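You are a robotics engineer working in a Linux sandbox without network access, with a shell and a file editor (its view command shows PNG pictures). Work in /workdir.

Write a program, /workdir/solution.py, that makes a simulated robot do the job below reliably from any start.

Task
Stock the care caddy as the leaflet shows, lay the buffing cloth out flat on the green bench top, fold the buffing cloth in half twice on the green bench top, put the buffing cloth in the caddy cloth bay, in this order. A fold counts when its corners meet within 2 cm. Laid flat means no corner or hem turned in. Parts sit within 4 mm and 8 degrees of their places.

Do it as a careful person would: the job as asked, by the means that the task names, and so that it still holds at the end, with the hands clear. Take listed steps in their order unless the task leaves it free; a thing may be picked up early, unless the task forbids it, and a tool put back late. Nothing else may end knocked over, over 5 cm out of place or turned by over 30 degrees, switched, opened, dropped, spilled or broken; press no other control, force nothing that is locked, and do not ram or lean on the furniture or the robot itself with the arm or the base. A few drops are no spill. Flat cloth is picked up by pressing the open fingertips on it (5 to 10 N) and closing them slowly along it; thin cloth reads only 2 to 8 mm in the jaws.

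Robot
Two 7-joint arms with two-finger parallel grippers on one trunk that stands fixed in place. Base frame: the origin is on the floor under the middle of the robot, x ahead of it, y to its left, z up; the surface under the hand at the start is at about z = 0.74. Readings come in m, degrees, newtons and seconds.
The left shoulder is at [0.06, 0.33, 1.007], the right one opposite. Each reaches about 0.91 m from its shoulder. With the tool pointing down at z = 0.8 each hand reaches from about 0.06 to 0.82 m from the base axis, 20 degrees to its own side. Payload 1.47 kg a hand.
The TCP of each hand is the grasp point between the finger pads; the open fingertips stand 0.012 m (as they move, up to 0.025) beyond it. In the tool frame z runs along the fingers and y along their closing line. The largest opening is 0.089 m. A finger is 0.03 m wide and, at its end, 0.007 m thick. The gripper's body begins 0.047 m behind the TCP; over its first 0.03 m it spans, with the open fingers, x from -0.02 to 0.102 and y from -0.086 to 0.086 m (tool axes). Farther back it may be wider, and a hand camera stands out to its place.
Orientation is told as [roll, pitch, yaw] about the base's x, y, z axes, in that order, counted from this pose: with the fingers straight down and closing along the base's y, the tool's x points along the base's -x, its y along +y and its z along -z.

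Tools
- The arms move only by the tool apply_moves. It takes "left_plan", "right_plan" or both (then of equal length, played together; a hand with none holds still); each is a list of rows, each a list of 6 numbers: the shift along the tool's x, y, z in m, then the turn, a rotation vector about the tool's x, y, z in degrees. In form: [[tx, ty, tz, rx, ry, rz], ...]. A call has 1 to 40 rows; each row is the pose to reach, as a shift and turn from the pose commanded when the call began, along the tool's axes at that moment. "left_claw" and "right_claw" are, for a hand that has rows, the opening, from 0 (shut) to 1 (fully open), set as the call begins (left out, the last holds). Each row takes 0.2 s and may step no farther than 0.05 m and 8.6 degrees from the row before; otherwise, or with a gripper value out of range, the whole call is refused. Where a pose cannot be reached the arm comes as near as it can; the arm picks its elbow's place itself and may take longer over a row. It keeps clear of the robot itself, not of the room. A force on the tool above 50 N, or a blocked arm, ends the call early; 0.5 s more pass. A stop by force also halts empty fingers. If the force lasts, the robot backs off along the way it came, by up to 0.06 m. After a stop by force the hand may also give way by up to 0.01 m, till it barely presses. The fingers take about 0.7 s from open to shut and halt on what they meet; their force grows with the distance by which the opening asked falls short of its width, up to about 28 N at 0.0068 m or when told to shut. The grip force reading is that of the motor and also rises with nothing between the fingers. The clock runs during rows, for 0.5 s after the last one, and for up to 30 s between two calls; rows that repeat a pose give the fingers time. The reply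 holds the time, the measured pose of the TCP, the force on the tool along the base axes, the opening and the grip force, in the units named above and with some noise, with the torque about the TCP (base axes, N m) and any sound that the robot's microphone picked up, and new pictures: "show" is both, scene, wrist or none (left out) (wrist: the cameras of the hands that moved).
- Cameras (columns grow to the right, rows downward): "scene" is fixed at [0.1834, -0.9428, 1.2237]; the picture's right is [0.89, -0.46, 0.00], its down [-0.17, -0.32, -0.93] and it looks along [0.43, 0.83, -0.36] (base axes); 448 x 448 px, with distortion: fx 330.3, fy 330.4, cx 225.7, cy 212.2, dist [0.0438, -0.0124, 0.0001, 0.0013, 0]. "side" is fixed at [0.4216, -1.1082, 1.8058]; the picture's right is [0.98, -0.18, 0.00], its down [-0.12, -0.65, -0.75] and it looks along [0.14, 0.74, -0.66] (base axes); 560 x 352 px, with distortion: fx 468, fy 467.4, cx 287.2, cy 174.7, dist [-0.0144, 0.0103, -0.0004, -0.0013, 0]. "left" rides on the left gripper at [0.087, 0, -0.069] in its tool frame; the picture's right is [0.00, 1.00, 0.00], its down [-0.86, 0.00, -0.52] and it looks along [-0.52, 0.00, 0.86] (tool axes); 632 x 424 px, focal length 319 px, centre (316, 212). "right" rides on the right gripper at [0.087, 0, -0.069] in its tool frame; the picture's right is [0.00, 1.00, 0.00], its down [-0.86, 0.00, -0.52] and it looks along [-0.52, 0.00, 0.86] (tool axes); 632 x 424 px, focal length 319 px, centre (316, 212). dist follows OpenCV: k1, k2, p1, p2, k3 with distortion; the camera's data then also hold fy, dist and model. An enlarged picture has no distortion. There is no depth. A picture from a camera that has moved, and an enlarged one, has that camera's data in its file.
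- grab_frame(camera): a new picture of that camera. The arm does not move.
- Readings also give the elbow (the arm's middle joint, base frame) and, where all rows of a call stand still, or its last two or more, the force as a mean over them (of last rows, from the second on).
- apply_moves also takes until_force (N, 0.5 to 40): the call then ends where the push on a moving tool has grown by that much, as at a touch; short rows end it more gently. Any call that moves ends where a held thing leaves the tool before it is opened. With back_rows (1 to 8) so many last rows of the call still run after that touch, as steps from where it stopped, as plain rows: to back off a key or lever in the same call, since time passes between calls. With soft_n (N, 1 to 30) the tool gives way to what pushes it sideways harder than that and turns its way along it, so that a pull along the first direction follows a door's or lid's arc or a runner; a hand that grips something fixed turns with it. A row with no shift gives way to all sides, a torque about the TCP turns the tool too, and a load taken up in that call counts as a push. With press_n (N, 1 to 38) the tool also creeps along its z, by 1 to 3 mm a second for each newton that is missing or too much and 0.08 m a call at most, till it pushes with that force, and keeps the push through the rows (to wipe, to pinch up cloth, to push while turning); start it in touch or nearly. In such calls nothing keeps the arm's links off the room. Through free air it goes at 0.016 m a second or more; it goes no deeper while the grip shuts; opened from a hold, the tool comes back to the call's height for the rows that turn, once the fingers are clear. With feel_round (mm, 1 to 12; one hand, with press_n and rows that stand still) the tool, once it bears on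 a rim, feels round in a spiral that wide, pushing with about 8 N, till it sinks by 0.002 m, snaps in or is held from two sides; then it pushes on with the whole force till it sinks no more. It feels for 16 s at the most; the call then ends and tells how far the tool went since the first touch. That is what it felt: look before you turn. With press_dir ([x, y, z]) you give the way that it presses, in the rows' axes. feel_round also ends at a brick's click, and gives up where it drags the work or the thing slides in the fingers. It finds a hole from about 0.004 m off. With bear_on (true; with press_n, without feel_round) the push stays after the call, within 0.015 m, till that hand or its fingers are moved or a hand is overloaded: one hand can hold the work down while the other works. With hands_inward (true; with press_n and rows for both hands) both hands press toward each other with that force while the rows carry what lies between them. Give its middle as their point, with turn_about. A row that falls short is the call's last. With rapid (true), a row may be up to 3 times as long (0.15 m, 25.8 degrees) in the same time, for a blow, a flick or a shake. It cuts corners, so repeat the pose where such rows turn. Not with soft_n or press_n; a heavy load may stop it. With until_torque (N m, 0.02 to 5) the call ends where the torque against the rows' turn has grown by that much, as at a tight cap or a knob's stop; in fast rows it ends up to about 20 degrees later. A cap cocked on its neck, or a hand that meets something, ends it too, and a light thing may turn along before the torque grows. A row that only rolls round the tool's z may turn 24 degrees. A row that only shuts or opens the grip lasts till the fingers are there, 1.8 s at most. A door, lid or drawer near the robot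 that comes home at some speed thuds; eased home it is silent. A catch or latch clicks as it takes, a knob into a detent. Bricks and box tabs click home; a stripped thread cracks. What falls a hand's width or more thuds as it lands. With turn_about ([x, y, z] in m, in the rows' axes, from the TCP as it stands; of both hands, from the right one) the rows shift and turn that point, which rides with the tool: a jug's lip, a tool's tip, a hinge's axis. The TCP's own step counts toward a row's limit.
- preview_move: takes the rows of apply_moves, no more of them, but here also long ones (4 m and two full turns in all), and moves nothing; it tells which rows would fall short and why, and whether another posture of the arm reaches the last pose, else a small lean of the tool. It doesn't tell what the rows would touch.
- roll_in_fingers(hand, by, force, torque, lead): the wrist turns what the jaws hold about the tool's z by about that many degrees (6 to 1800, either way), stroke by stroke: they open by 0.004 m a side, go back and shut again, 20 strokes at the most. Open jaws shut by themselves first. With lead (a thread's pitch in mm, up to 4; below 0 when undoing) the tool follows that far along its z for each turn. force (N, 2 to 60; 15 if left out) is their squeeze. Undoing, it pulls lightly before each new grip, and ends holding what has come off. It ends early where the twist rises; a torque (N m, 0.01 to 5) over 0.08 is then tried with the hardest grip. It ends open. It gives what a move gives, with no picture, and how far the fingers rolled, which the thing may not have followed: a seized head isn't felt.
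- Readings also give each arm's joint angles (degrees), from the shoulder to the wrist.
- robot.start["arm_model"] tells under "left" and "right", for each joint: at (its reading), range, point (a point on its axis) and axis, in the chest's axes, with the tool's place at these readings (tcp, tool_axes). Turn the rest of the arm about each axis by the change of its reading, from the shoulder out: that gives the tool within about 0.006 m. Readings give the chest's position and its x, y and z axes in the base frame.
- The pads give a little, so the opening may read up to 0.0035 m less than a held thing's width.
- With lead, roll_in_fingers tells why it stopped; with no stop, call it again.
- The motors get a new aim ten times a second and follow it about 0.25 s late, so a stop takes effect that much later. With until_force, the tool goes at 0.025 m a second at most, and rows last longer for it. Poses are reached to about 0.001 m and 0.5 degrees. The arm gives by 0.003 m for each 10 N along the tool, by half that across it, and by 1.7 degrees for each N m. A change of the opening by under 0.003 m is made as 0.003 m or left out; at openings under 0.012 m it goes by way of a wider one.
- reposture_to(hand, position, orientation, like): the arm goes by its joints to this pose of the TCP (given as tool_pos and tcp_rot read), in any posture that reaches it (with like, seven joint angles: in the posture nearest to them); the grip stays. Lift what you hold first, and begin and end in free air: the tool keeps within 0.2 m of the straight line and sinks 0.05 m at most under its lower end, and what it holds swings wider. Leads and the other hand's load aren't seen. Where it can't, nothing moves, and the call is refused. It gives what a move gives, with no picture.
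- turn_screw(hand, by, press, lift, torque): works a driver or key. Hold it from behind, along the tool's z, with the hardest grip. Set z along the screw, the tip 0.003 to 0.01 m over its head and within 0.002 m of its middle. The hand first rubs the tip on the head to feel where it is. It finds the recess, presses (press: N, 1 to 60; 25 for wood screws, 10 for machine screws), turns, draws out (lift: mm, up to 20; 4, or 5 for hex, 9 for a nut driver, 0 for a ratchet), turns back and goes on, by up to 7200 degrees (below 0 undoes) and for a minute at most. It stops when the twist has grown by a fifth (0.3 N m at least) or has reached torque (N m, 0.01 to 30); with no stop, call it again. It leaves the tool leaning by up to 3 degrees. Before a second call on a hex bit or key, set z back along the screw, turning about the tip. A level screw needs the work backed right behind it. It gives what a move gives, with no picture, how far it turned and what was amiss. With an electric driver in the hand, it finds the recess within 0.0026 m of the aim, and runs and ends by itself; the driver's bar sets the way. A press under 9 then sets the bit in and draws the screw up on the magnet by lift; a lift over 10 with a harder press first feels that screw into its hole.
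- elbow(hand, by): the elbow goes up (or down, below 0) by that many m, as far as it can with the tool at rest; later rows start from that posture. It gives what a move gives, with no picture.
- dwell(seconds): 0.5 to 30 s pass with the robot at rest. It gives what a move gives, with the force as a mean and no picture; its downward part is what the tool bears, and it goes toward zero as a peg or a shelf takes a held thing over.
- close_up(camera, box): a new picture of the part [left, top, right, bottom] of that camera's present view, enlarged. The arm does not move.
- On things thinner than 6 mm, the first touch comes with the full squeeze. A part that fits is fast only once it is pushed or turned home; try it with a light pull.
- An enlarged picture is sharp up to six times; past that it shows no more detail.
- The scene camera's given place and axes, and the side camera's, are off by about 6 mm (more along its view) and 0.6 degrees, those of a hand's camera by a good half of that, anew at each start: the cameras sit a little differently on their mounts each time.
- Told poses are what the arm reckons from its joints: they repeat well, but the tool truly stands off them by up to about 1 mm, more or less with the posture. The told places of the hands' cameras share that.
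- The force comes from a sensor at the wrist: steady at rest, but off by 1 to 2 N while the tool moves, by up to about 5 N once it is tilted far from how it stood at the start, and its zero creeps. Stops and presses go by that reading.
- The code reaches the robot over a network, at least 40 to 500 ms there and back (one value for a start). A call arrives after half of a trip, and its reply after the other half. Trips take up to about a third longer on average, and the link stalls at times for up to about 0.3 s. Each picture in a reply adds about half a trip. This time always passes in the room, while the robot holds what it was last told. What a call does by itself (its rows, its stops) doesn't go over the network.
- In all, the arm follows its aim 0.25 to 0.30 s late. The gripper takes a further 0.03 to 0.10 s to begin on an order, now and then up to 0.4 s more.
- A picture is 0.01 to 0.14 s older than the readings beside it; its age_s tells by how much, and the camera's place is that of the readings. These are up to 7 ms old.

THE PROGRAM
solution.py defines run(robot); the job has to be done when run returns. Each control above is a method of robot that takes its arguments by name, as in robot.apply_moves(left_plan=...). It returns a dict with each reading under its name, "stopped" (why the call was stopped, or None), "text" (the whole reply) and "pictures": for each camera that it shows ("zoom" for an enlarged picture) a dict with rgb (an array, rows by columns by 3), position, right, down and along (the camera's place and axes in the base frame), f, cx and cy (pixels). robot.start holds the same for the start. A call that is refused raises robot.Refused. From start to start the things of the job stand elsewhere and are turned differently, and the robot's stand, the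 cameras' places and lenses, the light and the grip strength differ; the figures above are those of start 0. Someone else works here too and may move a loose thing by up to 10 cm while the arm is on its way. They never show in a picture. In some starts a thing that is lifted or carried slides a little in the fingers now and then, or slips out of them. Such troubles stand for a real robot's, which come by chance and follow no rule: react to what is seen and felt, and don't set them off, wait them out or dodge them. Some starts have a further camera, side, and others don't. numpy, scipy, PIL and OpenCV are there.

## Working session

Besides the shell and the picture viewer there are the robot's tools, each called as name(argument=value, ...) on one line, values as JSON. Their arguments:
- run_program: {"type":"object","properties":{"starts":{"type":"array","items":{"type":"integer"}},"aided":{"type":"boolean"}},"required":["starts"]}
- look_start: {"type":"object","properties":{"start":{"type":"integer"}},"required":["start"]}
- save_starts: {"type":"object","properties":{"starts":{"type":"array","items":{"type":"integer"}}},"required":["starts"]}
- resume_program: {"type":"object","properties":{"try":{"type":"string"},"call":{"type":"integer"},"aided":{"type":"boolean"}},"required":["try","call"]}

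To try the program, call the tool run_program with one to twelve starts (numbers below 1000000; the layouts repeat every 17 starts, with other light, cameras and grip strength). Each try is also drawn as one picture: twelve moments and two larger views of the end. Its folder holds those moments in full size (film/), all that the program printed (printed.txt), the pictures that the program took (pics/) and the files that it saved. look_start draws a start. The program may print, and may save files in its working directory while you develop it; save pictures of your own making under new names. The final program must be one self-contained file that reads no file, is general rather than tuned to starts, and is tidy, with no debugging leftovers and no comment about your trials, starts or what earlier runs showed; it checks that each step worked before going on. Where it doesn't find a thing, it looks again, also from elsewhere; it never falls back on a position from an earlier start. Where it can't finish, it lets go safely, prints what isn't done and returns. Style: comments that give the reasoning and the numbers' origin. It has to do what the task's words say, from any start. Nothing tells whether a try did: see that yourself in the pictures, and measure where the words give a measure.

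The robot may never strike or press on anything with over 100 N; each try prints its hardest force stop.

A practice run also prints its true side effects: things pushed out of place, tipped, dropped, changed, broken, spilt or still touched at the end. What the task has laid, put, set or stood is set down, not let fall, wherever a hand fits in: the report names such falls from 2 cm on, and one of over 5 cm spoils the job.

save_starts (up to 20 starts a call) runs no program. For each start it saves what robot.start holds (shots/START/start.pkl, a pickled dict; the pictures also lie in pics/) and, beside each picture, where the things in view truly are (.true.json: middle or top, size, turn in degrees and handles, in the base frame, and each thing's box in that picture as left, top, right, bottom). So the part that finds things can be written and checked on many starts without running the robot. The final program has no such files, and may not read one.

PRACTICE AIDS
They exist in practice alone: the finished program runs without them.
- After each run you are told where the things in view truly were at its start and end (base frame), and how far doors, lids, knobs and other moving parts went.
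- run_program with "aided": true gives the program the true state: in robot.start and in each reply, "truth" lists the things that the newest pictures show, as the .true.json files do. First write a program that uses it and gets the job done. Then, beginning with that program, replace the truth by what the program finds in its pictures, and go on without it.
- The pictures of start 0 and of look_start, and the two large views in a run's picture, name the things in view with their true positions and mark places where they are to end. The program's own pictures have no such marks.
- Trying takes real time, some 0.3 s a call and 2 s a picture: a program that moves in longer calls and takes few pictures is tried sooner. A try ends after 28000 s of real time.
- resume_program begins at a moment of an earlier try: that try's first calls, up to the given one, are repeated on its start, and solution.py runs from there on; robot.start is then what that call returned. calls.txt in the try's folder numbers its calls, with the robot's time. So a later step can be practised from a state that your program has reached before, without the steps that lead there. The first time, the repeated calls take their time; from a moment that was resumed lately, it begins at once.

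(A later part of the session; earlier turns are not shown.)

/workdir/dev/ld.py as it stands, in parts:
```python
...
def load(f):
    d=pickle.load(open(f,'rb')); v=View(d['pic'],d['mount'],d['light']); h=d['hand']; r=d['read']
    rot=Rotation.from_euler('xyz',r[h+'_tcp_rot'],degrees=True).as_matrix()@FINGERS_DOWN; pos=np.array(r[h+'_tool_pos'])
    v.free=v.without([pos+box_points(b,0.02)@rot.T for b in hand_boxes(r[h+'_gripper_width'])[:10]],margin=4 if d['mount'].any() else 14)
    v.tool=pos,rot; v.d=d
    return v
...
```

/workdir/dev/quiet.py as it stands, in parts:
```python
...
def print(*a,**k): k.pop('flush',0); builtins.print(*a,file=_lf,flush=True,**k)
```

```bash
cd /workdir; sed -n 300,550p dev/g_cloth.py; cat dev/x28.py
```

```text
        return self.plan(routes)

    def lay_out(self, outline):
        """Take the cloth in both hands, draw it taut and lay it down. False if no pair of tips is in reach.
        A hem is carried over the rest. Any other pair goes away from the robot: what trails
        is most likely to come out whole, and so lies in easy reach."""
        for a, b, hem in self.pairs(outline)[:12]:
            far = hem > 0.1 and cross2(b.point - a.point, outline.centre - a.point) < 0
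            for askew, (back, travel) in itertools.product((0, 45, 90), ((0, 0.25), (0, 0.22), (0.02, 0.2), (0.03, 0.16))):
                plan = self.lay_plan(outline, (a, b), askew, heading(180 * far), back, travel)
                if plan is not None:
                    self.debug("chose", [], a.point, b.point, (a.merit, b.merit, hem), (askew / 1e3, (1 - 2 * far) / 1e3, travel, 0))
                    # Where it lies double, a light pinch may get the top layer alone, and the rest falls open.
                    press = self.LIGHT if outline.area < 0.6 * SIDE ** 2 else self.PRESS
                    self.press_on(*plan, press=press)
                    if self.shut(press=press):
                        self.stretch_and_lay(plan[0])
                    else:
                        self.spent.append((a.point, b.point))
                    return True
        return False

    def stretch_and_lay(self, paths):
        """Lift the cloth; the left hand draws it taut, as far as the wall lets it; then both lay it down."""
        rig, (pos, rot) = self.rig, paths["left"][3]
        self.spot, self.spent, self.wiped = self.middle, [], []

        def widened(by):
            return {"left": [(p + (0, by, 0), r) for p, r in paths["left"][3:]], "right": paths["right"][3:]}

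        def possible(paths):
            return all(self.clear(pose, 0.02) for pose in paths["left"][-3:]) and rig.rehearse(paths, choices=3)

        self.carry({hand: path[2:4] for hand, path in paths.items()}, step=0.03)
        most = min(1.3 * SIDE - (pos[1] - paths["right"][3][0][1]), 0.2)
        most = next((by for by in np.arange(most, 0, -0.02) if possible(widened(by))), 0.0)
        if most and self.held() and rig.prepare({"left": widened(most)["left"][:1]}):
            rig.go("left", pos + (0, most, 0), rot, step=0.005, until_force=2.0)
        self.debug("stretched", HANDS)
        # Eased by 4 mm, the hem lands straight but not under strain.
        paths = widened(max(rig.pose("left")[0][1] - pos[1] - 0.004, 0))
        self.carry({hand: path[:-2] for hand, path in paths.items()}, step=0.03)
        self.carry({hand: path[-2:-1] for hand, path in paths.items()})
        self.unroll(paths)

    def wipe(self, outline):
        """Wipe out what hems show turned in, two at once if both hands get there. One finger holds the cloth
        down; the other goes outward as the hand opens, meets the hem and pushes it over. That draws ridges
        out too. False if nothing shows but where it was wiped in vain, or if it was twice in a row."""
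        vain = [places for places, area in self.wiped if outline.area < area + 0.015 * SIDE ** 2]
        flaps = [(point, way) for point, way in outline.flaps()
                 if len(vain) < 2 and all(np.linalg.norm(point - place) > 0.05 for place in sum(vain, []))]
        options = [dict(zip(HANDS, pair)) for pair in itertools.permutations(flaps[:4], 2) if pair[0][0][1] > pair[1][0][1] + 0.17]
        options += [{hand: flap} for flap in flaps for hand in HANDS[::-1]]
        openings = (0.013, 0.033, 0.052, 0.068, 0.08, FULL_OPENING)
        for aside, strokes in itertools.product((0, 35, -35), options):
            routes = {hand: self.routes(hand, [at(point + by * heading(way + aside), BENCH) for by in (0, 0.038)], way + aside,
                                        openings=(openings[0], openings[-1])) for hand, (point, way) in strokes.items()}
            if "right" not in strokes and routes["left"]:
                self.bench.park("right")
            plan = self.plan(routes)
            if plan is not None:
                self.debug("wipe", [], *[(*point[:2], (way + aside) / 1e3) for point, way in strokes.values()])
                self.wiped.append(([point for point, _ in strokes.values()], outline.area))
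                ways = {hand: heading(way + aside) for hand, (_, way) in strokes.items()}
                # Tipped a little, the finger that holds bears more than the one that wipes.
                paths = {hand: [(pos, turn(np.cross(ways[hand], UP), np.radians(0.7)) @ rot) for pos, rot in path]
                         for hand, path in plan[0].items()}
                self.press_on(paths, plan[1], bite=openings[0], press=5)
                self.slide(ways, openings, press=5)
                self.lift_off()
                return True
        return False

    def trail(self, outline):
        """With one hand, lift the cloth by a corner and trail it across its place. Once it
        lies drawn out between two corners, the other two are somewhere at its widest."""
        self.bench.park("right")
        tips = sorted(outline.tips(), key=lambda t: -np.linalg.norm(t.point - outline.centre) - 0.05 * t.merit)
        places = [tip.point for tip in tips] + [outline.centre]
        along, across = np.linalg.svd(outline.points - outline.centre[:2], full_matrices=False)[2] @ (outline.points - outline.centre[:2]).T
        if np.ptp(along) > 1.05 * SIDE:
            places.insert(0, at(outline.points[np.argmax(np.abs(across) - 0.3 * np.abs(along))], outline.z))
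        ends = [self.middle + (0, side * 0.13, 0) for side in (-1, 1)]
        for place, closing in itertools.product(places, (90, 0, 45, 135)):
            point = outline.bite(place, closing, self.BITE)
            for hand, (start, end) in zip(HANDS, (ends, ends[::-1])) if point is not None else ():
                point[2] = self.bench.caddy.height(point)
                stages = [point, at(point, BENCH + 0.2), at(start, BENCH + 0.33), at(end, BENCH + 0.016),
                          at(end + 0.04 * unit(end - start), BENCH + 0.012)]
                plan = self.plan({hand: self.routes(hand, stages, closing, wrap(90 - closing, 180))})
                if plan is not None:
                    self.debug("trail", [], point)
                    self.press_on(*plan, press=self.LIGHT)
                    if self.shut(press=self.LIGHT):
                        self.spot, self.spent, self.wiped = self.middle, [], []
                        self.carry({hand: plan[0][hand][2:-1]}, step=0.03)
                        self.unroll(plan[0])
                    return
        raise Failed("no hand can get at the cloth")

    # -- folding and putting away -------------------------------------------------------
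    def fold_first(self, outline):
        """Both hands pinch up a middle line at its ends. The halves fall together, and are trailed
        onto the bench to make a strip that lies across in front of the robot."""
        middles = outline.middles()
        # The arms only go together with the left hand 15 to 135 degrees from straight ahead of the right.
        lines = sorted((sorted(middles[i::2], key=lambda p: -p @ heading(75)) for i in (0, 1)), key=lambda e: e[1][1] - e[0][1])
        for way, farther, (left, right) in itertools.product((heading(180), heading(0)), (0.02, -0.02, 0.06), lines):
            line, half = bearing(left - right), np.linalg.norm(left - right) / 2 - 0.016
            target = self.middle + (farther, 0, 0)
            routes = {}
            for hand, side in zip(HANDS, (1, -1)):
                point = at((left + right) / 2 + side * half * heading(line), BENCH)
                end = target + (0, side * (half - 0.002), 0) + (SIDE / 4 - self.BITE / 2) * way
                points = [point, point + 0.12 * UP, end + (SIDE / 2 + 0.01) * (UP - way),
                          end - 0.04 * way + 0.028 * UP, end + 0.01 * UP, end + 0.012 * way + 0.01 * UP]
                routes[hand] = self.routes(hand, points, line + 90, 90 - line)
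            plan = self.plan(routes)
            if plan is not None:
                self.debug("fold", [], np.array([line, bearing(way), farther * 1e3]) / 1e3)
                self.press_on(*plan)
                if self.shut():
                    self.folds, self.spines, self.spot, self.wiped = 1, [way], target, []
                    self.carry({hand: path[2:-1] for hand, path in plan[0].items()})
                    self.unroll(plan[0])
                return
        raise Failed("the hands cannot get at the cloth's middle line")

    def fold_again(self, outline):
        """One hand takes an end of the strip, and lays it on the other end: the right on the left, so that the fold faces the caddy."""
        middles, taken = outline.middles(), self.variant("taken2", 0.028)
        ends = sorted(max(middles[0::2], middles[1::2], key=lambda e: np.linalg.norm(e[0] - e[1])), key=lambda p: p[1])
        for hem, target in (ends, ends[::-1]):
            way = unit(target - hem)
            start, end = at(hem + taken * way, BENCH), at(target - taken * way, BENCH)
            # An arc of this height keeps the half that is turned over just slack, so that the other half lies still.
            arc = [start + share * (end - start) + 0.357 * np.linalg.norm(end - start) * UP for share in (0.35, 0.65)]
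            points = arc + [end + 0.012 * UP, end + (taken + 0.02) * way + 0.008 * UP]
            plan = self.edge_plan(hem, way, taken, points, 0, 0.02)
            if plan is not None:
                self.debug("again", [], hem, (len(plan[0].get("left", ())) / 1e3,))
                if self.scoop(plan, way, taken, self.PROPPED):
                    self.folds, self.spot, self.wiped = 2, (hem + 3 * target) / 4, []
                    self.spines.append(-way)
                    self.carry({hand: path[2:-1] for hand, path in plan[0].items()})
                    self.unroll(plan[0])
                return
        raise Failed("neither hand can get at an end of the folded cloth")

    def put_away(self, outline):
        """Lift the folded cloth by a deep bite at a fold, the last one if it can be, which wraps all the layers. Hanging,
        they fan out. So their hems are drawn over the caddy's rim, which combs them together, and trailed into the bay.
        It comes in from the front, where the opening hand stays clear of the bottles."""
        self.bench.check_caddy()
        caddy, corners, middles = self.bench.caddy, outline.quadrangle()[0], outline.middles()
        bay, way = caddy.point(Caddy.BAY, Caddy.BAY_FLOOR), heading(np.degrees(caddy.pose[2]))
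        taken = self.variant("taken3", 0.055)
        rim, end, hanging = at(bay - Caddy.BAY_HALF * way, Caddy.TOP), bay + (SIDE / 4 - taken) * way, SIDE / 2 - taken
        comb = rim + (hanging - self.variant("lap", 0.015)) * UP
        for spine in self.spines[::-1]:
            i = np.argmax(middles @ spine)
            edge, out = at(middles[i], BENCH), unit(np.cross(corners[i] - corners[i - 1], UP))
            points = [edge - (taken + 0.02) * out + 0.06 * UP, edge - (taken + 0.06) * out + (hanging + 0.045) * UP,
                      comb - 0.05 * way, comb + 0.04 * way, rim + (hanging + 0.003) * (0.8 * way + 0.6 * UP),
                      end - 0.015 * way + 0.045 * UP, end + taken / 2 * way]
            plan = self.edge_plan(edge, -out, taken, points, wrap(bearing(way) - bearing(out)), taken)
            if plan is not None:
                (hand, path), = plan[0].items()
                self.debug("away", [], edge, (len(plan[0].get("left", ())) / 1e3, bearing(out) / 1e3))
                if self.scoop(plan, -out, taken, thickest=0.02):
                    self.spot, self.wiped = bay, []
                    self.carry({hand: path[2:-1] + [(path[-1][0] - taken / 2 * way + 0.012 * UP, path[-1][1])]})
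                    self.debug("laid", self.holding)
                    # The bite is undone as it was made, which spreads the pleat out again.
                    self.rig.grip(hand, 0, rows=4, press_n=3)
                    self.slide({hand: way}, np.linspace(0.005, taken, 4), 3)
                    self.lift_off()
                return
        raise Failed("neither hand has a clear way to the bay")

    def edge_plan(self, edge, inward, taken, points, turned, last_opening):
        """A plan for one hand to take so much of an edge and to go on through the points; or None. It
        turns when the cloth hangs free. The hand is chosen that stays more upright."""
        points, openings = [at(edge + (taken - self.BESIDE) / 2 * inward, BENCH)] + points, (taken + self.BESIDE, last_opening)
        options = [(round(path[1][1][2, 2] + path[-1][1][2, 2], 2), hand, path) for hand in HANDS[::-1]
                   for path in self.routes(hand, points, bearing(inward), turned, openings, turning=(3, 4))]
        for _, hand, path in sorted(options, key=lambda o: o[0]):
            self.bench.park(OTHER[hand])
            plan = self.plan({hand: [path]})
            if plan is not None:
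                return plan
        return None

    def scoop(self, plan, inward, taken, thickest):
        """Pinch up all the layers at an edge; from above, a pinch gets the top one alone. One finger holds them down, and
        the other, set on the bench beside the edge, pushes them up into a pleat. False, with the hand clear, if that fails."""
        rig, bite, ((hand, path),) = self.rig, taken + self.BESIDE, plan[0].items()
        # Tipped by 2 degrees, the outer finger is lower by the layers' thickness under the inner one.
        path[1] = path[1][0], turn(np.cross(inward, UP), np.radians(2)) @ path[1][1]
        self.press_on(*plan, bite=bite, press=5)
        self.slide({hand: inward}, np.linspace(bite, 0, 5), 5)
        rig.grip(hand, 0, rows=4, press_n=5)
        self.debug("scoop", [hand])
        # The hem may butt on the outer finger and prop the jaws open. Met aslant, it folds.
        for twist in (20, -20, 35):
            if rig.opening(hand) > thickest:
                rig.grip(hand, 0.018, rows=3, press_n=2)
                rot = turn(UP, np.radians(twist)) @ path[1][1]
                rig.go(hand, self.fingertip(hand) - tip_length(0.01) * rot[:, 2], rot, anyway=True)
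                rig.grip(hand, 0, rows=5, press_n=5)
                self.debug("scoop", [hand])
        if self.variant("least", 0.0025) < rig.opening(hand) <= thickest:
            return True
        self.slide({hand: -inward}, np.linspace(0.012, bite + 0.01, 4), 3)
        self.lift_off()
        return False

    def in_bay(self, outline):
        caddy = self.bench.caddy
        local = (np.c_[outline.points, np.zeros(len(outline.points))] - caddy.point(Caddy.BAY, 0)) @ turn(UP, caddy.pose[2])
        return np.abs(local).max() < Caddy.BAY_HALF + 0.002

    # -- the whole of it ----------------------------------------------------------------
    def stow(self):
        """Each look decides the next move. A fold that came out untidy is opened and laid flat again."""
        areas = []      # since one hand last stirred it up
        for _ in range(self.variant("rounds", 60)):
            try:
                outline = self.look()
                folds = self.folds or 0
                self.debug("sides", [], outline)
                if folds == 2 and self.in_bay(outline) and outline.area > 0.2 * SIDE ** 2:
                    return
                if self.neat(outline, folds):
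                    self.folds, areas = folds, []
                    (self.fold_first, self.fold_again, self.put_away)[folds](outline)
                elif not (outline.area > 0.72 * SIDE ** 2 / 2 ** folds and self.wipe(outline)):
                    self.folds = None
                    areas.append(outline.area / SIDE ** 2)
                    # Where two hands get nowhere, one hand stirs it up for them.
                    stuck = len(areas) > 2 and max(areas[-2:]) < min(max(areas[:-2]) + 0.05, 0.6)
                    if stuck or not self.lay_out(outline):
                        areas = []
                        self.trail(outline)
            except (Failed, self.rig.robot.Refused) as trouble:
                print(f"With the cloth: {trouble}.")
                self.set_down()
        raise Failed("the cloth is not folded and in its bay")
SNAP=V.get('snap',()); WRIST=V.get('wrist',()); VAR.update(V)
def wr(c,tag,h,box=(106,100,526,380)):
    g=c.rig; p=g.call('close_up',camera=h,box=list(box))['pictures']['zoom']; pickle.dump(dict(pic=p),open(f'w{g.n:03d}_{tag}.pkl','wb'))
def tc(c): return np.round(np.array(c.rig.truth['buffing cloth']['own_corners'])*1e3).astype(int).tolist()
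def ap(c): return _apart(c.rig.truth['buffing cloth']['own_corners'],c.folds)
def step(c,P,at=()):
    for i in range(len(next(iter(P.values())))):
        c.carry({h:[p[i]] for h,p in P.items()})
        if i in at: _snap(c,f'c{i}'); print(i,tc(c),ap(c),[(np.round(c.fingertip(h)*1e3).tolist(),c.rig.opening(h)) for h in P])
def omega(c,b,g):
    c.folds=2; o=show(c); print(V); m=o.middles(); bite=V.get('bite',0.085); press=V.get('press',10); cad=b.caddy
    mid=at(m.mean(0),BENCH); C=np.mean(g.truth['buffing cloth']['own_corners'],0)
    axes=sorted([unit(m[0]-m[2]),unit(m[1]-m[3])],key=lambda a:-abs(a[0])); axes=[a*np.sign(a@(C-mid)) for a in axes]
    u,v=axes[::V.get('axis',1)]; p=mid+V.get('du',0)*u+V.get('dv',0)*v
    way=heading(np.degrees(cad.pose[2])); bay=cad.point(Caddy.BAY,Caddy.BAY_FLOOR)
    for h in HANDS[::-1]:
        b.park(OTHER[h]); turned=wrap(bearing(way)-bearing(u),180); R=turn(UP,np.radians(turned)); e=bay+R@(p-mid)
        pts=[p,p+0.1*UP,e+0.1*UP,e+0.035*UP,e+0.014*UP]
        plan=c.plan({h:c.routes(h,pts,bearing(u),turned,openings=(bite,bite),turning=(2,3))})
        if plan: break
    P=plan[0][h]; print(h,turned)
    c.press_on(*plan,bite=bite,press=press); ops=np.linspace(bite,0,V.get('n',9))
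    c.slide({h:0*way},ops,press); g.grip(h,0,rows=4,press_n=press); wr(c,'shut_%.1f'%(g.opening(h)*1e3),h); _snap(c,'shut'); print(tc(c),ap(c))
    step(c,{h:P[2:]},(0,1)); rp=V.get('rp',8)
    g.grip(h,0,rows=6,press_n=rp); wr(c,'down',h); print(tc(c),ap(c))
    c.slide({h:0*way},np.linspace(0.005,bite,V.get('m',7)),rp); wr(c,'open',h); print(tc(c),ap(c)); c.lift_off(); c.spot=bay; show(c)
def stroke(c,strokes,openings=(0.013, 0.033, 0.052, 0.068, 0.08, FULL_OPENING),press=5):
    routes={h:c.routes(h,[at(p+by*heading(w),BENCH) for by in (0,(openings[-1]-openings[0])/2)],w,openings=(openings[0],openings[-1])) for h,(p,w) in strokes.items()}
    plan=c.plan(routes)
    if plan is None: print('no stroke'); return
    ways={h:heading(w) for h,(_,w) in strokes.items()}
    paths={h:[(pos,turn(np.cross(ways[h],UP),np.radians(0.7))@rot) for pos,rot in path] for h,path in plan[0].items()}
    c.press_on(paths,plan[1],bite=openings[0],press=press); c.slide(ways,openings,press=press); c.lift_off()
def f1(c,b,g,again=True):
    c.folds=0; o=show(c); print(V); Q=o.quadrangle()[0]; sc=V.get('scoop'); bite=V.get('bite',0.036 if sc else 0.045)
    d=(bite-0.016)/2 if sc else bite/2+0.011; apex=(bite-0.008)/2 if sc else d; hgt=apex if sc else bite/2; ins=V.get('inset',0.017)
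    i=np.argmax(o.middles()[:,0]*V.get('far',-1)); ends=sorted([(Q[i],Q[(i+1)%4],Q[i-1]),(Q[i-1],Q[i-2],Q[i])],key=lambda e:-e[0][1])
    routes={}; strokes={}; ways={}
    for h,(a,z,other) in zip(HANDS,ends):
        way=ways[h]=unit(z-a); side=unit(other-a); s=at(a+d*way+ins*side,BENCH); e=at(z-(apex+hgt-V.get('over',0))*way+(ins+0.001)*side,BENCH)
        s2=at(a+(apex+hgt)*way+ins*side,BENCH); arc=[s2+k*(e-s2)+V.get('arc',0.357)*np.linalg.norm(e-s2)*UP for k in (0.35,0.65)]
        routes[h]=c.routes(h,[s]+arc+[e+0.014*UP,e+(apex+hgt+0.005)*way+0.012*UP],bearing(way),openings=(bite,0.02))
        strokes[h]=(z-(2*apex+0.018)*way+V.get('wi',0.03)*side,bearing(way))
    plan=c.plan(routes); P=plan[0]
    if sc:
        for h in HANDS: P[h][1]=(P[h][1][0],turn(np.cross(ways[h],UP),np.radians(1))@P[h][1][1])
        c.press_on(*plan,bite=bite,press=5); c.slide(ways,np.linspace(bite,0,5),5); g.grip(HANDS,0,rows=4,press_n=5)
    else:
        c.press_on(*plan); c.shut()
    print([g.opening(h) for h in HANDS]); c.folds=1; c.spot=(o.centre+o.middles()[i-2])/2
    if V.get('pics'): wr(c,'shut','right')
    c.carry({h:p[2:-1] for h,p in P.items()})
    if V.get('pics'): wr(c,'laid','right')
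    c.unroll(P)
    if V.get('pics'): show(c)
    stroke(c,strokes,*([(0.013,0.033,0.052,0.068)] if sc else [])); show(c)
def f2(c,b,g):
    c.folds=1; o=show(c); print(V); m=o.middles(); taken=V.get('taken',0.045)
    ends=sorted(max(m[0::2],m[1::2],key=lambda e:np.linalg.norm(e[0]-e[1])),key=lambda p:p[1])[::V.get('end',1)]
    hem,target=ends; way=unit(target-hem); side=np.cross(UP,way)*V.get('along',0); hem=hem+side; target=target+side
    start,end=at(hem+taken*way,BENCH),at(target-(taken-V.get('over',0))*way,BENCH)
    arc=[start+k*(end-start)+0.357*np.linalg.norm(end-start)*UP for k in (0.35,0.65)]
    pts=arc+[end+V.get('z1',0.018)*UP,end+(taken+V.get('on',0.008))*way+V.get('z2',0.016)*UP]
    plan=c.edge_plan(hem,way,taken,pts,0,0.02); (h,P),=plan[0].items(); bite=taken+0.008; press=V.get('press',7)
    P[1]=(P[1][0],turn(np.cross(way,UP),np.radians(V.get('tilt',2)))@P[1][1])
    c.press_on(*plan,bite=bite,press=press); c.slide({h:way},np.linspace(bite,0,int(bite/0.011)+2),press); g.grip(h,0,rows=4,press_n=press)
    wr(c,'shut_%.1f'%(g.opening(h)*1e3),h); c.folds=2; c.spot=(hem+3*target)/4
    step(c,{h:P[2:-1]},(0,)); wr(c,'laid_%.1f'%(g.opening(h)*1e3),h)
    print(tc(c)); g.grip(h,V.get('op',0.02),rows=2)
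    g.play({h:P[-1:]},step=0.01,anyway=True); wr(c,'on',h); print(tc(c)); g.grip(h,V.get('op',0.02),rows=5,press_n=7); wr(c,'pat',h); print(tc(c)); c.lift_off(); show(c)
def scoop2(c,plan,ways,taken,dz,press,cap=0.2,n=0.009):
    g=c.rig; bite=taken+c.BESIDE; base={h:p[1][1] for h,p in plan[0].items()}
    tilt=lambda h,o:turn(np.cross(ways[h],UP),np.arcsin(min(dz/(o+0.007),cap)))@base[h]
    P={h:[p[0],(p[1][0]+tip_length(bite)*(base[h]-tilt(h,bite))[:,2],tilt(h,bite))] for h,p in plan[0].items()}
    c.press_on(P,plan[1],bite=bite,press=press); ops=np.linspace(bite,0,int(bite/n)+2); out=[]
    for a,o in zip(ops,ops[1:]):
        paths={}
        for h,w in ways.items():
            pos,rot=g.pose(h); r2=tilt(h,o); s=np.sign(rot[:,1]@w)
            out.append(round(float(np.array(g.now[h+'_wrist_torque'])@np.cross(w,UP)/max(abs(g.now[h+'_wrist_force'][2]),0.1)/(a/2+0.004)),1))
            paths[h]=[(pos+rot@(0,s*a/2,tip_length(a))-r2@(0,s*o/2,tip_length(o)),r2)]
        g.play(paths,step=0.01,grip=o,hold=1,anyway=True,press_n=press)
    g.grip(list(ways),0,rows=4,press_n=press); print('share',out,[g.opening(h) for h in ways])
def tries(c,b,g):
    c.folds=1; o=show(c); print(V); m=o.middles(); b.park('right'); h='left'
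    ends=sorted(max(m[0::2],m[1::2],key=lambda e:np.linalg.norm(e[0]-e[1])),key=lambda p:p[1])
    for k,(end,along,taken,dz,press) in enumerate(V['tries']):
        hem,target=ends[end],ends[1-end]; way=unit(target-hem); hem=hem+(along,0,0)
        plan=c.edge_plan(hem,way,taken,[hem+0.03*UP+0.04*way],0,0.02); (h,P),=plan[0].items()
        scoop2(c,plan,{h:way},taken,dz,press); w1=g.opening(h)
        d=0.03*UP+0.012*way; g.go(h,g.pose(h)[0]+d,step=0.01,anyway=True); w2=g.opening(h)
        wr(c,f'{k}_{w1*1e3:.1f}_{w2*1e3:.1f}',h,(166,140,466,340)); print((end,along,taken,dz,press),w1,w2,tc(c))
        g.go(h,g.pose(h)[0]-d,step=0.01,anyway=True)
        c.slide({h:-way},np.linspace(0.012,taken+0.012,3),3); c.lift_off()
    show(c)
```

```bash
cd /workdir; cat dev/story.py dev/sum.py dev/rows.py dev/t_plan.py dev/fake.py dev/mkres.py dev/res.py; ls runs | tail -20; ls runs/083* | head -20
```

```text
# story.py RUN_startS [from [to]]: top views and side snapshots in order
exec(open('/workdir/dev/ld.py').read())
import os
ims=[]; N=int(os.environ.get('N',330))
for spec in sys.argv[1:]:
    run,*r=spec.split(':'); lo=int(r[0]) if r and r[0] else 0; hi=int(r[1]) if len(r)>1 else 9999
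    run=run.replace('/','_start')
    fs=sorted(glob.glob(f'runs/{run}/p*r.pkl')+([] if os.environ.get('TOP') else glob.glob(f'runs/{run}/x*.pkl')),key=lambda f:int(os.path.basename(f)[1:4]))
    for f in fs:
        b=os.path.basename(f); n=int(b[1:4])
        if not lo<=n<=hi: continue
        if b[0]=='x':
            im=pickle.load(open(f,'rb'))['pic']['rgb'][:,:,::-1]; h,w=im.shape[:2]; im=np.ascontiguousarray(im[:,max(w-h,0)//2:max(w-h,0)//2+h])
        else:
            d=pickle.load(open(f,'rb'))
            if d['who'] not in ('look','enlarged') or d['pic']['f']<345: continue
            v=load(f); o=outline_of(v)
            if o is None: continue
            im=draw_outline(v,o,d['truth'].get('buffing cloth',{}).get('own_corners'),size=N,span=max(0.25,np.ptp(o.points,axis=0).max()+0.07))
        im=cv2.resize(im,(N,N),interpolation=cv2.INTER_AREA); cv2.putText(im,run.split('start')[1]+' '+b[1:-4],(4,16),0,0.5,(255,255,255),2); ims.append(im)
montage(ims,min(1980//N,len(ims)),size=(N,N)); print(len(ims))
import sys,glob,re
for d in sorted(glob.glob(f'/workdir/runs/{sys.argv[1]}_*'),key=lambda s:int(s.split('start')[1])):
    out=[]
    for l in open(d+'/log.txt'):
        if 'LOOK' in l:
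            m=re.search(r'folds=(\w+) open=([\d.]+)',l); out.append(('F'+m[1]+':' if m[1]!='None' else '')+m[2].lstrip('0'))
        elif ' chose ' in l:
            v=eval('['+l.split('] [')[-1]); out.append(('I' if v[3] else 'a')+('<' if v[1]<0 else '>')+(str(v[0]) if v[0] else '')+('s' if v[2]<200 else ''))
        elif ' wipe ' in l: out.append('W%d'%l.count('['))
        elif ' fold ' in l: out.append('fold')
        elif ' away ' in l: out.append('away')
        elif ' trail ' in l: out.append('T')
        elif ' stretched' in l: out[-1]+='+'
        elif 'With the cloth' in l: out.append('!!'+l[16:50].strip())
        elif 'BOXED' in l: out.append('BOX')
        elif l.startswith('DONE'): out.append('DONE')
        elif l.startswith('rt'): out.append(l.strip())
        elif 'Error' in l or 'Failed:' in l: out.append('['+l.strip()[-60:]+']')
    print(d.split('/')[-1],' '.join(out))
# rows.py RUN/S ... : per run one row of close-ups/snapshots and the last top view
exec(open('/workdir/dev/ld.py').read())
import os
rows=[]; W,H=map(int,os.environ.get('S','300x200').split('x'))
for spec in sys.argv[1:]:
    run=glob.glob('runs/'+(spec.replace('/','_start') if '/' in spec else spec+'_*'))[0]; row=[]; first=not os.environ.get('FIRST')
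    for f in sorted(glob.glob(run+'/[wx]*.pkl')+glob.glob(run+'/p*r.pkl'),key=lambda f:int(os.path.basename(f)[1:4])):
        b=os.path.basename(f)
        if b[0]=='p':
            v=load(f)
            if v.f<345: continue
            if first: first=False; continue
            o=outline_of(v); im=draw_outline(v,o,v.d['truth'].get('buffing cloth',{}).get('own_corners'),size=H,span=max(0.21,np.ptp(o.points,axis=0).max()+0.04)); im=np.hstack([im,np.zeros((H,W-H,3),np.uint8)])
        else: im=cv2.resize(pickle.load(open(f,'rb'))['pic']['rgb'][:,:,::-1],(W,H),interpolation=cv2.INTER_AREA)
        cv2.putText(im,spec+' '+b[1:-4],(4,16),0,0.5,(255,255,255),2); row.append(im)
    n=1980//W; rows+=[row[k:k+n] for k in range(0,len(row),n)]
    print(spec,''.join(l[:230].rstrip()+'\n' for l in list(open(run+'/log.txt'))[1:] if not l.startswith('rt')))
n=max(map(len,rows)); montage([x for r in rows for x in r+[r[0]*0]*(n-len(r))],n,size=(W,H))
import os
exec(open('/workdir/dev/fake.py').read())
VAR=eval(os.environ.get("VAR","{}")); Cloth.variant=lambda s,k,d:VAR.get(k,d)
def dbg(s,tag,hands,*a):
    if tag in('chose','fold','away','wipe','again'): print(' ',*[(np.array(x)*1e3).round().astype(int).tolist() for x in (a if tag=='wipe' else a[-1:])],end='')
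    if tag=='stretched': print(' span%.2f'%(s.rig.pose('left')[0][1]-s.rig.pose('right')[0][1]),end='')
    if tag in('shut','scoop','laid'): print('  ',*[f"{h[0]}:yaw{bearing(-s.rig.pose(h)[1][:,0])%360:.0f} ln{np.degrees(np.arccos(-s.rig.pose(h)[1][2,2])):.0f} sw{np.degrees(Chain.swivel(s.rig.chain[h].forward(s.rig.joints()[h])[2])):.0f}" for h in hands],end='')
Cloth.debug=dbg
def mk(poly,only=None):
    c=np.mean(poly,0); R=attitude(180); v=View(dict(rgb=np.full((600,600,3),100,np.uint8),f=600,cx=300,cy=300,position=at(c,1.24),right=[0,-1,0],down=[-1,0,0],along=[0,0,-1]))
    px=np.zeros((600,600),np.uint8); cv2.fillPoly(px,[v.project(np.array([at(p,BENCH) for p in poly])).round().astype(np.int32)],1)
    o=Outline(v,px,v.free,BENCH+0.002); T=o.tips()
    if only is not None: T=[t for t in T if min(np.linalg.norm(t.point-poly[i]) for i in only)<0.02]
    o.tips=lambda:T; return o
_prep=Rig.prepare
def prep(g,paths):
    x=_prep(g,paths)
    if len(paths)==2 and not x:
        J=g.joints(); print('prep',x,round(g.room(J,paths),4),[np.degrees(q).round() for q in J.values()])
        rows=g.rows({h:g.pose(h) for h in paths},paths,0.05,12.)
        for ps in zip(*rows.values()):
            J=dict(J,**{h:g.chain[h].solve(J[h],*p) for h,p in zip(rows,ps)})
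            if any(q is None for q in J.values()): print('unreach',ps); break
            print('   ',[(p[0]*1000).round() for p in ps],[round(np.degrees(Chain.swivel(g.chain[h].forward(J[h])[2]))) for h in J],round(g.slack(J,rows),2),round(g.room(J,rows),4),np.degrees(J['left']).round())
    return x
Rig.prepare=prep; Bench.recheck_caddy=lambda s,v:True; hand_view0=hand_view
def hand_view(rig,hand,reply=None): return hand_view0(rig,hand,reply) if reply else None
for n in map(int,sys.argv[1:]):
    r,b,g=setup(n); c=Cloth(b); print('\nstart',n,round(c.front,3),round(c.right,3),b.leaflet,end='')
    def look():
        b.park('left'); P=c.viewpoint(c.spot); b.travel('right',P); print(' view',(P[0]+P[1]@CAMERA_AT-c.spot)[:2].round(2),end='')
    def step(name,f):
        t=time.time(); t1=r.t; k=r.rep; print('\n ',name,end='')
        try: look(); x=f()
        except Failed as e: print(' FAILED',e,end=''); c.holding=[]
        else: print(' ->',x,end='')
        print(f' cpu{time.time()-t:.1f} sim{r.t-t1:.0f} rep{r.rep-k}',end='')
    h=at(r.T['buffing cloth']['centre'],BENCH); m=c.middle; S=SIDE/2
    H=[h+(0.03,0.12,0),h+(-0.06,0.02,0),h+(-0.02,-0.1,0),h+(0.06,-0.02,0)]
    if 'F' not in os.environ: step('trail',lambda:c.trail(mk(H)))
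    C=[m+(-S,S,0),m+(-S,-S,0),m+(S,-S,0),m+(S,S,0)]
    for nm,only in (('near',(0,1)),('far',(2,3)))*('F' not in os.environ): step(nm,lambda:c.lay_out(mk(C,only)))
    def rect(t,w,a,b): u=np.cross(w,UP); return [t+i*a/2*w+j*b/2*u for i,j in ((1,1),(1,-1),(-1,-1),(-1,1))]
    def wp(fl):
        o=mk(C); o.flaps=lambda:fl; c.wiped=[]; return c.wipe(o)
    if 'F' not in os.environ:
        step('wipefar',lambda:wp([(m+(S-0.08,s*(S-0.04),0),0) for s in (1,-1)]))
        step('wipenear',lambda:wp([(m+(-S+0.06,s*(S-0.04),0),180) for s in (1,-1)]))
        for i in range(4): step('wipec%d'%i,lambda:wp([(m+0.72*(C[i]-m),bearing(C[i]-m))]))
    c.folds=0; step('fold1',lambda:c.fold_first(mk(C)))
    if c.folds==1: step('fold2',lambda:c.fold_again(mk(rect(c.spot,heading(0),S,SIDE))))
    if c.folds==2: step('bay',lambda:c.put_away(mk(rect(c.spot,heading(0),S,S))))
# kinematic stand-in for the robot, for trying plans offline
import sys,pickle,glob,json,time
exec(''.join(open(f).read() for f in sorted(glob.glob('/workdir/dev/[a-h]_*.py'))))
np.set_printoptions(precision=3,suppress=True,linewidth=170)
class Fake:
    def __init__(s,n):
        s.start=pickle.load(open(f'/workdir/shots/{n}/start.pkl','rb')); s.T={}
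        for f in glob.glob(f'/workdir/shots/{n}/pics/*.true.json'):
            for t in json.load(open(f))['things']: s.T[t['name']]=t
        s.ch={h:Chain(s.start['arm_model'][h],np.array(s.start['chest position'])) for h in HANDS}
        s.q={h:np.radians(s.start[h+'_joint angles']) for h in HANDS}; s.w={h:0.089 for h in HANDS}; s.t=0; s.rep=0
    def read(s):
        r=dict(stopped=None,text='',clock=s.t)
        for h in HANDS:
            p,R=s.ch[h].forward(s.q[h])[:2]
            r.update({h+'_tool_pos':p.tolist(),h+'_tcp_rot':Rotation.from_matrix(R@FINGERS_DOWN).as_euler('xyz',degrees=True).tolist(),h+'_joint angles':np.degrees(s.q[h]).tolist(),h+'_gripper_width':max(s.w[h],0.007),h+'_wrist_force':[0,0,0]})
        return r
    def apply_moves(s,**k):
        for h in HANDS:
            if h+'_plan' in k:
                p,R=s.ch[h].forward(s.q[h])[:2]; rows=k[h+'_plan']
                if k.get('until_force')==2.0: rows=rows[:3]
                for row in rows:
                    q=s.ch[h].solve(s.q[h],p+R@row[:3],R@Rotation.from_rotvec(row[3:],degrees=True).as_matrix(),rounds=20); s.q[h]=s.q[h] if q is None else q
                if h+'_claw' in k: s.w[h]=k[h+'_claw']*0.089
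        s.t+=0.2*len(rows)+0.7
        return s.read()
    def reposture_to(s,hand,position,orientation,like):
        s.q[hand]=np.radians(like); s.t+=2; s.rep+=1; return s.read()
def setup(n):
    r=Fake(n); b=Bench(r); g=b.rig; c=r.T['care caddy']['centre']; b.caddy=Caddy([c[0],c[1],0]); b.front=c[0]-0.254; g.wall_y=c[1]+0.667
    for p in b.parts: p.pose=p.seat(b.caddy); p.seated=True
    b.get_ready()
    b.park('left'); return r,b,g
# mkres.py RUN/S@CALL=fn ... -> dev/res.py : benches as those runs knew them, picked by the clock
exec(open('/workdir/dev/ld.py').read())
import os
R=[]
for spec in sys.argv[1:]:
    spec,fn=spec.split('='); run,call=spec.split('@'); run=run.replace('/','_start'); n=int(run.split('start')[1]); call=int(call)
    t=float([l for l in open(f'runs/{run}/calls.txt') if l.split()[0]==str(call)][0].split()[1])
    ds=[pickle.load(open(f,'rb')) for f in sorted(glob.glob(f'runs/{run}/p*r.pkl'))]; d=([x for x in ds if x['read']['clock']<=t+1] or ds)[-1]
    g,vs,T=shot(n%17); lf=Leaflet.find(vs); c0=T['care caddy']['centre']; c=d['truth'].get('care caddy') or T['care caddy']
    sp=(d['truth'].get('buffing cloth') or T['buffing cloth'])['centre']
    R.append((t,fn,[c['centre'][0],c['centre'][1],float(np.radians(c['yaw']+90))],c0[0]-0.254,c0[1]+0.667,lf.tolist(),d['mount'].tolist(),'side' in g.robot.start['pictures'],list(sp)))
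open('/workdir/dev/res.py','w').write(f'''
RES={R!r}
def run(robot):
    b=Bench.__new__(Bench); g=b.rig=Rig(robot); b.steps=leaflet_steps(); b.parts=sum(b.steps,[])
    t=g.call('dwell',seconds=0.5)['clock']; _,fn,cad,b.front,g.wall_y,lf,mt,g.hasside,sp=min(RES,key=lambda r:abs(r[0]+1-t))
    b.caddy=Caddy(cad); b.leaflet=np.array(lf); g.obstacles=Leaflet.blocks(b.leaflet); g.mount['right']=np.array(mt)
    for p in b.parts: p.pose=p.seat(b.caddy); p.seated=True
    c=Cloth(b); c.spot=at(sp,BENCH); print(fn,time.strftime('%X'))
    try: globals()[fn](c,b,g)
    except Exception: print(traceback.format_exc()[-900:])
    print('rt',round(time.time()-g.t0),g.now['clock']-t,time.strftime('%X'))
def show(c):
    o=c.look(); c.debug('sides',[],o); return o
''')
print([r[:2] for r in R])

RES=[(382.7, 'tries', [0.582, -0.202, 0.0], 0.32799999999999996, 0.465, [0.7950000000000004, -0.019999999999999574, -0.15721975511965977], [-0.0017631498604575861, -0.003125851746071797, -0.0036970261173708578, -0.0016833186144210362, -0.004354119888630835, -0.002287636646796725], True, [0.64, 0.162, 0.743])]
def run(robot):
    b=Bench.__new__(Bench); g=b.rig=Rig(robot); b.steps=leaflet_steps(); b.parts=sum(b.steps,[])
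    t=g.call('dwell',seconds=0.5)['clock']; _,fn,cad,b.front,g.wall_y,lf,mt,g.hasside,sp=min(RES,key=lambda r:abs(r[0]+1-t))
    b.caddy=Caddy(cad); b.leaflet=np.array(lf); g.obstacles=Leaflet.blocks(b.leaflet); g.mount['right']=np.array(mt)
    for p in b.parts: p.pose=p.seat(b.caddy); p.seated=True
    c=Cloth(b); c.spot=at(sp,BENCH); print(fn,time.strftime('%X'))
    try: globals()[fn](c,b,g)
    except Exception: print(traceback.format_exc()[-900:])
    print('rt',round(time.time()-g.t0),g.now['clock']-t,time.strftime('%X'))
def show(c):
    o=c.look(); c.debug('sides',[],o); return o
083_start23
083_start24
083_start25
083_start26
083_start27
083_start28
084_start2
085_start2
086_start24
087_start2
088_start2
089_start2
090_start2
091_start2
092_start2
093_start2
094_start2
095_start2
096_start2
097_start2
runs/083_start17:
calls.txt
film
film.png
log.txt
p000l.pkl
p000r.pkl
p007r.pkl
p009r.pkl
p011r.pkl
p013r.pkl
p015r.pkl
p018r.pkl
p020r.pkl
p026r.pkl
p028r.pkl
p031r.pkl
p033r.pkl
p036r.pkl
p041r.pkl
```

```bash
cd /workdir; python3 dev/sum.py 083; N=245 TOP=1 python3 dev/story.py 083/17 083/20; cat dev/ld.py; python3 - <<'E'
import json
for t in json.load(open('/workdir/shots/0/pics/000_left.true.json'))['things']:
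    if 'cloth' in t['name']: print(t)
import glob
for f in glob.glob('/workdir/shots/0/pics/*.true.json'):
  for t in json.load(open(f))['things']:
    if 'cloth' in t['name'] or 'caddy' in t['name']: print(f,t)
E
```

```text
083_start17 .26 a>+ .24 a>+ .24 T .35 a>+ .44 a>+ .83 W2 .85 W1 .92 W2 .94 W2 .93 W1 .87 a>+ .36 T .57 a>+ .66 a>+ .85 W2 .97 W1 .99 W1 .99 W1 .99 a>+ .81 W2 [<run_path>.Failed: the cloth is not folded and in its bay] rt 1416 903.9 []
083_start18 .21 a>s+ .37 a>45+ .67 a>+ .85 W2++ .99 W1 .99 a>+ .86 W2+++ .95 W1 .94 W1 .94 a<+ .86 W2 1.00 fold F1:.50 F1:.50 F2:.31 W1 F2:.28 W1 F2:.28 a>s+ .27 a>s+ .34 a>s+ .31 a<45+ [<run_path>.Failed: the cloth is not folded and in its bay] rt 1424 928.3 []
083_start19 .24 a>+ .63 a>+ .84 W2 .96 W1 .99 fold F1:.51 F2:.25 away F2:.23 DONE rt 611 483.1 []
083_start20 .23 a>+ .23 a<90+ .46 a<90+ BOX .58 a>+ .56 a>45+ .80 W2 .88 W1 .98 fold F1:.51 F2:.25 !!neither hand has a clear way to th F2:.25 away F2:.23 T .35 a>+ .45 a>+ .39 a<45+ .44 T .45 a<+ .52 a>+ .38 a>+ .80 W2 [<run_path>.Failed: the cloth is not folded and in its bay] rt 1600 968.2 []
083_start21 .24 a>+ .23 a>90+ .26 T .41 a<+ .30 a>45s+ .30 T .37 a<+ .28 a>90+ .37 T .42 a>+ .59 a>+ .79 W2 .95 W2 .96 W1 .97 W1 .97 a<+ .86 W2 .96 W2 .98 fold F1:.51 [<run_path>.Failed: the cloth is not folded and in its bay] rt 1451 914.1 []
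083_start22 .21 a>+ .22 a>90+ .40 a>+ .38 a>+ .64 a<+ .84 W1 .91 W1 .93 W2 .89 a<+ .90 W2 .99 fold F1:.49 F2:.31 W1 F2:.31 W1++++ F2:.31 a>+ .53 a>+ .40 a>+ .59 a<+ .51 a>+ .40 T [<run_path>.Failed: the cloth is not folded and in its bay] rt 1550 926.4 []
083_start23 .21 a>+ .25 a>45+ .57 a>45+ .71 a<+ .81 W2 .86 W1 .83 W1 .79 a<90+ BOX BOX BOX !!there is no clear way for the left BOX BOX BOX !!there is no clear way for the left .86 W2 .92 W2 .95 W1 .96 W1+++ .96 a<+ .81 W2 .90 W1 .90 W1 .88 a>+ .86 W2 [<run_path>.Failed: the cloth is not folded and in its bay] rt 1301 969.1 []
083_start24 .24 a>+ .27 a>90+ .31 a>45+ .57 a>+ .81 W1 .94 W2+++ .94 W1 .95 W2+ .96 W1 .97 W1++ .97 a>+ .78 W2 .88 W1 .88 W1 .86 a<+ .85 W2 .98 fold F1:.51 F2:.26 away F2:.24 DONE rt 1502 950.9 []
083_start25 .21 a>+ .24 a>+ .48 a<+ .45 a<+ .50 T .35 a>+ .23 a>90+ .28 T .33 a>+ .36 a<45+ .68 a<45s+ .43 a>+ .34 T .36 a>+ .30 a>+ .28 T .20 a>+ .21 a>+ .21 T .33 a>+ [<run_path>.Failed: the cloth is not folded and in its bay] rt 2096 1122.0 []
083_start26 .22 a>+ .42 a>+ .47 a<+ .39 a>+ .47 T .48 a>+ .40 a>+ .57 a>+ .51 a<+ .55 T .54 a<+ .63 a<+ .82 W2 .91 W1 1.03 W1 1.03 W1 1.03 a<90+ .91 W2 1.00 fold F1:.50 [<run_path>.Failed: the cloth is not folded and in its bay] rt 1571 969.3 []
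083_start27 .19 a>s+ .21 a<45+ .43 a>+ .31 a<45+ BOX BOX .38 T .27 a<45+ .36 a>s+ .26 a>90+ .32 T .30 a>s+ .26 a>s+ .25 T .38 a<+ .41 a<45+ .36 T .39 a>s+ .32 a>45+ .29 T .20 a<45+ .45 a>45+ [<run_path>.Failed: the cloth is not folded and in its bay] rt 2021 1079.5 []
083_start28 .27 a>s+ .25 a<s+ .36 a<s+ .27 a<s+ .22 T .46 a<s+ .65 a<+ .82 W2 .91 W2 .96 W1 .98 fold F1:.49 F2:.25 away F2:.24 DONE rt 1299 871.1 []
40
import sys,pickle,glob,json,time
exec(''.join(open(f'/workdir/dev/{n}.py').read() for n in ('a_motion','b_view','c_find')))
np.set_printoptions(precision=2,suppress=True,linewidth=170)
class FakeRobot: pass
def shot(s):
    d=pickle.load(open(f'/workdir/shots/{s}/start.pkl','rb')); T={}
    for f in glob.glob(f'/workdir/shots/{s}/pics/*.true.json'):
        for t in json.load(open(f))['things']: T[t['name']]=t
    r=FakeRobot(); r.start=d; g=Rig(r)
    return g,[hand_view(g,h,d) for h in HANDS],T
def load(f):
    d=pickle.load(open(f,'rb')); v=View(d['pic'],d['mount'],d['light']); h=d['hand']; r=d['read']
    rot=Rotation.from_euler('xyz',r[h+'_tcp_rot'],degrees=True).as_matrix()@FINGERS_DOWN; pos=np.array(r[h+'_tool_pos'])
    v.free=v.without([pos+box_points(b,0.02)@rot.T for b in hand_boxes(r[h+'_gripper_width'])[:10]],margin=4 if d['mount'].any() else 14)
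    v.tool=pos,rot; v.d=d
    return v
def montage(ims,cols,name='v/a.png',size=(500,336)):
    ims=[cv2.resize(i,size,interpolation=cv2.INTER_AREA) for i in ims]
    while len(ims)%cols: ims.append(ims[0]*0)
    cv2.imwrite(name,np.vstack([np.hstack(ims[k:k+cols]) for k in range(0,len(ims),cols)]))
exec(open('/workdir/dev/f_cloth.py').read())
def outline_of(v,z=BENCH+0.002):
    m=v.free.copy(); T=v.d['truth'].get('care caddy')
    cube=np.indices((2,2,2)).reshape(3,-1).T*2-1
    wood=v.without([np.array(T['centre'])+cube*[0.1,0.166,0.017]],base=np.ones_like(m))==0 if T else m<-1
    p=Outline.paint(v,m,wood); return None if p is None else Outline(v,p,m,z)
def draw_outline(v,o,truth=None,size=500,span=0.42,c=None,marks=()):
    c=o.middle if c is None else c; k=size/span
    G=np.stack(np.meshgrid(c[0]+(size/2-np.arange(size))/k,c[1]+(size/2-np.arange(size))/k,indexing='ij'),-1); G=np.dstack([G,np.full((size,size),c[2])])
    im=np.ascontiguousarray(v.sample(v.rgb,v.project(G))[:,:,::-1]); P=lambda p:(int(round(size/2-(p[1]-c[1])*k)),int(round(size/2-(p[0]-c[0])*k)))
    if o is not None:
        for p in o.points[::4]: cv2.circle(im,P(p),0,(255,255,255),-1)
        for t in o.tips():
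            cv2.line(im,P(t.point),P(t.point-0.012*t.inward),(0,0,255),1); cv2.putText(im,'%.2f'%t.merit if t.merit>0.02 else '',P(t.point-0.022*t.inward+(0,0.012,0)),0,0.42,(0,255,255),1)
    for i,p in enumerate(truth if truth is not None else []):
        q=v.onto(v.project(np.array(p)),c[2]); cv2.circle(im,P(q),5,(255,0,0),1); cv2.putText(im,str(i),(P(q)[0]+5,P(q)[1]+14),0,0.45,(255,0,0),1)
    for p in marks: cv2.drawMarker(im,P(p),(255,0,255),cv2.MARKER_CROSS,10,2)
    return im
{'name': 'buffing cloth', 'centre': [0.529, 0.203, 0.759], 'corners': [[0.504, 0.115, 0.767], [0.559, 0.11, 0.771], [0.586, 0.296, 0.751], [0.521, 0.337, 0.741]], 'top_z': 0.801, 'own_corners': [[0.486, 0.209, 0.741], [0.553, 0.142, 0.741], [0.571, 0.149, 0.801], [0.549, 0.329, 0.742]], 'lies_open': 0.25, 'box': [256, 152, 434, 241]}
{'name': 'caddy cloth bay', 'top': [0.532, -0.136, 0.746], 'size': [0.188, 0.188], 'yaw': 90.0}
/workdir/shots/0/pics/000_side.true.json {'name': 'buffing cloth', 'centre': [0.529, 0.203, 0.759], 'corners': [[0.504, 0.115, 0.767], [0.559, 0.11, 0.771], [0.586, 0.296, 0.751], [0.521, 0.337, 0.741]], 'top_z': 0.801, 'own_corners': [[0.486, 0.209, 0.741], [0.553, 0.142, 0.741], [0.571, 0.149, 0.801], [0.549, 0.329, 0.742]], 'lies_open': 0.25, 'box': [234, 129, 269, 167]}
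/workdir/shots/0/pics/000_side.true.json {'name': 'caddy cloth bay', 'top': [0.532, -0.136, 0.746], 'size': [0.188, 0.188], 'yaw': 90.0}
/workdir/shots/0/pics/000_side.true.json {'name': 'care caddy', 'centre': [0.532, -0.202, 0.757], 'size': [0.332, 0.2, 0.034], 'yaw': -90.0, 'tilt': 0, 'foot_top_z': [0.74, 0.774], 'box': [228, 189, 313, 291]}
/workdir/shots/0/pics/000_scene.true.json {'name': 'buffing cloth', 'centre': [0.529, 0.203, 0.759], 'corners': [[0.504, 0.115, 0.767], [0.559, 0.11, 0.771], [0.586, 0.296, 0.751], [0.521, 0.337, 0.741]], 'top_z': 0.801, 'own_corners': [[0.486, 0.209, 0.741], [0.553, 0.142, 0.741], [0.571, 0.149, 0.801], [0.549, 0.329, 0.742]], 'lies_open': 0.25, 'box': [153, 202, 188, 225]}
/workdir/shots/0/pics/000_scene.true.json {'name': 'caddy cloth bay', 'top': [0.532, -0.136, 0.746], 'size': [0.188, 0.188], 'yaw': 90.0}
/workdir/shots/0/pics/000_scene.true.json {'name': 'care caddy', 'centre': [0.532, -0.202, 0.757], 'size': [0.332, 0.2, 0.034], 'yaw': -90.0, 'tilt': 0, 'foot_top_z': [0.74, 0.774], 'box': [162, 228, 281, 312]}
/workdir/shots/0/pics/000_right.true.json {'name': 'buffing cloth', 'centre': [0.529, 0.203, 0.759], 'corners': [[0.504, 0.115, 0.767], [0.559, 0.11, 0.771], [0.586, 0.296, 0.751], [0.521, 0.337, 0.741]], 'top_z': 0.801, 'own_corners': [[0.486, 0.209, 0.741], [0.553, 0.142, 0.741], [0.571, 0.149, 0.801], [0.549, 0.329, 0.742]], 'lies_open': 0.25, 'box': [497, 188, 632, 262]}
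/workdir/shots/0/pics/000_right.true.json {'name': 'caddy cloth bay', 'top': [0.532, -0.136, 0.746], 'size': [0.188, 0.188], 'yaw': 90.0}
/workdir/shots/0/pics/000_right.true.json {'name': 'care caddy', 'centre': [0.532, -0.202, 0.757], 'size': [0.332, 0.2, 0.034], 'yaw': -90.0, 'tilt': 0, 'foot_top_z': [0.74, 0.774], 'box': [161, 155, 414, 279]}
/workdir/shots/0/pics/000_left.true.json {'name': 'buffing cloth', 'centre': [0.529, 0.203, 0.759], 'corners': [[0.504, 0.115, 0.767], [0.559, 0.11, 0.771], [0.586, 0.296, 0.751], [0.521, 0.337, 0.741]], 'top_z': 0.801, 'own_corners': [[0.486, 0.209, 0.741], [0.553, 0.142, 0.741], [0.571, 0.149, 0.801], [0.549, 0.329, 0.742]], 'lies_open': 0.25, 'box': [256, 152, 434, 241]}
/workdir/shots/0/pics/000_left.true.json {'name': 'caddy cloth bay', 'top': [0.532, -0.136, 0.746], 'size': [0.188, 0.188], 'yaw': 90.0}
/workdir/shots/0/pics/000_left.true.json {'name': 'care caddy', 'centre': [0.532, -0.202, 0.757], 'size': [0.332, 0.2, 0.034], 'yaw': -90.0, 'tilt': 0, 'foot_top_z': [0.74, 0.774], 'box': [0, 114, 167, 264]}
```

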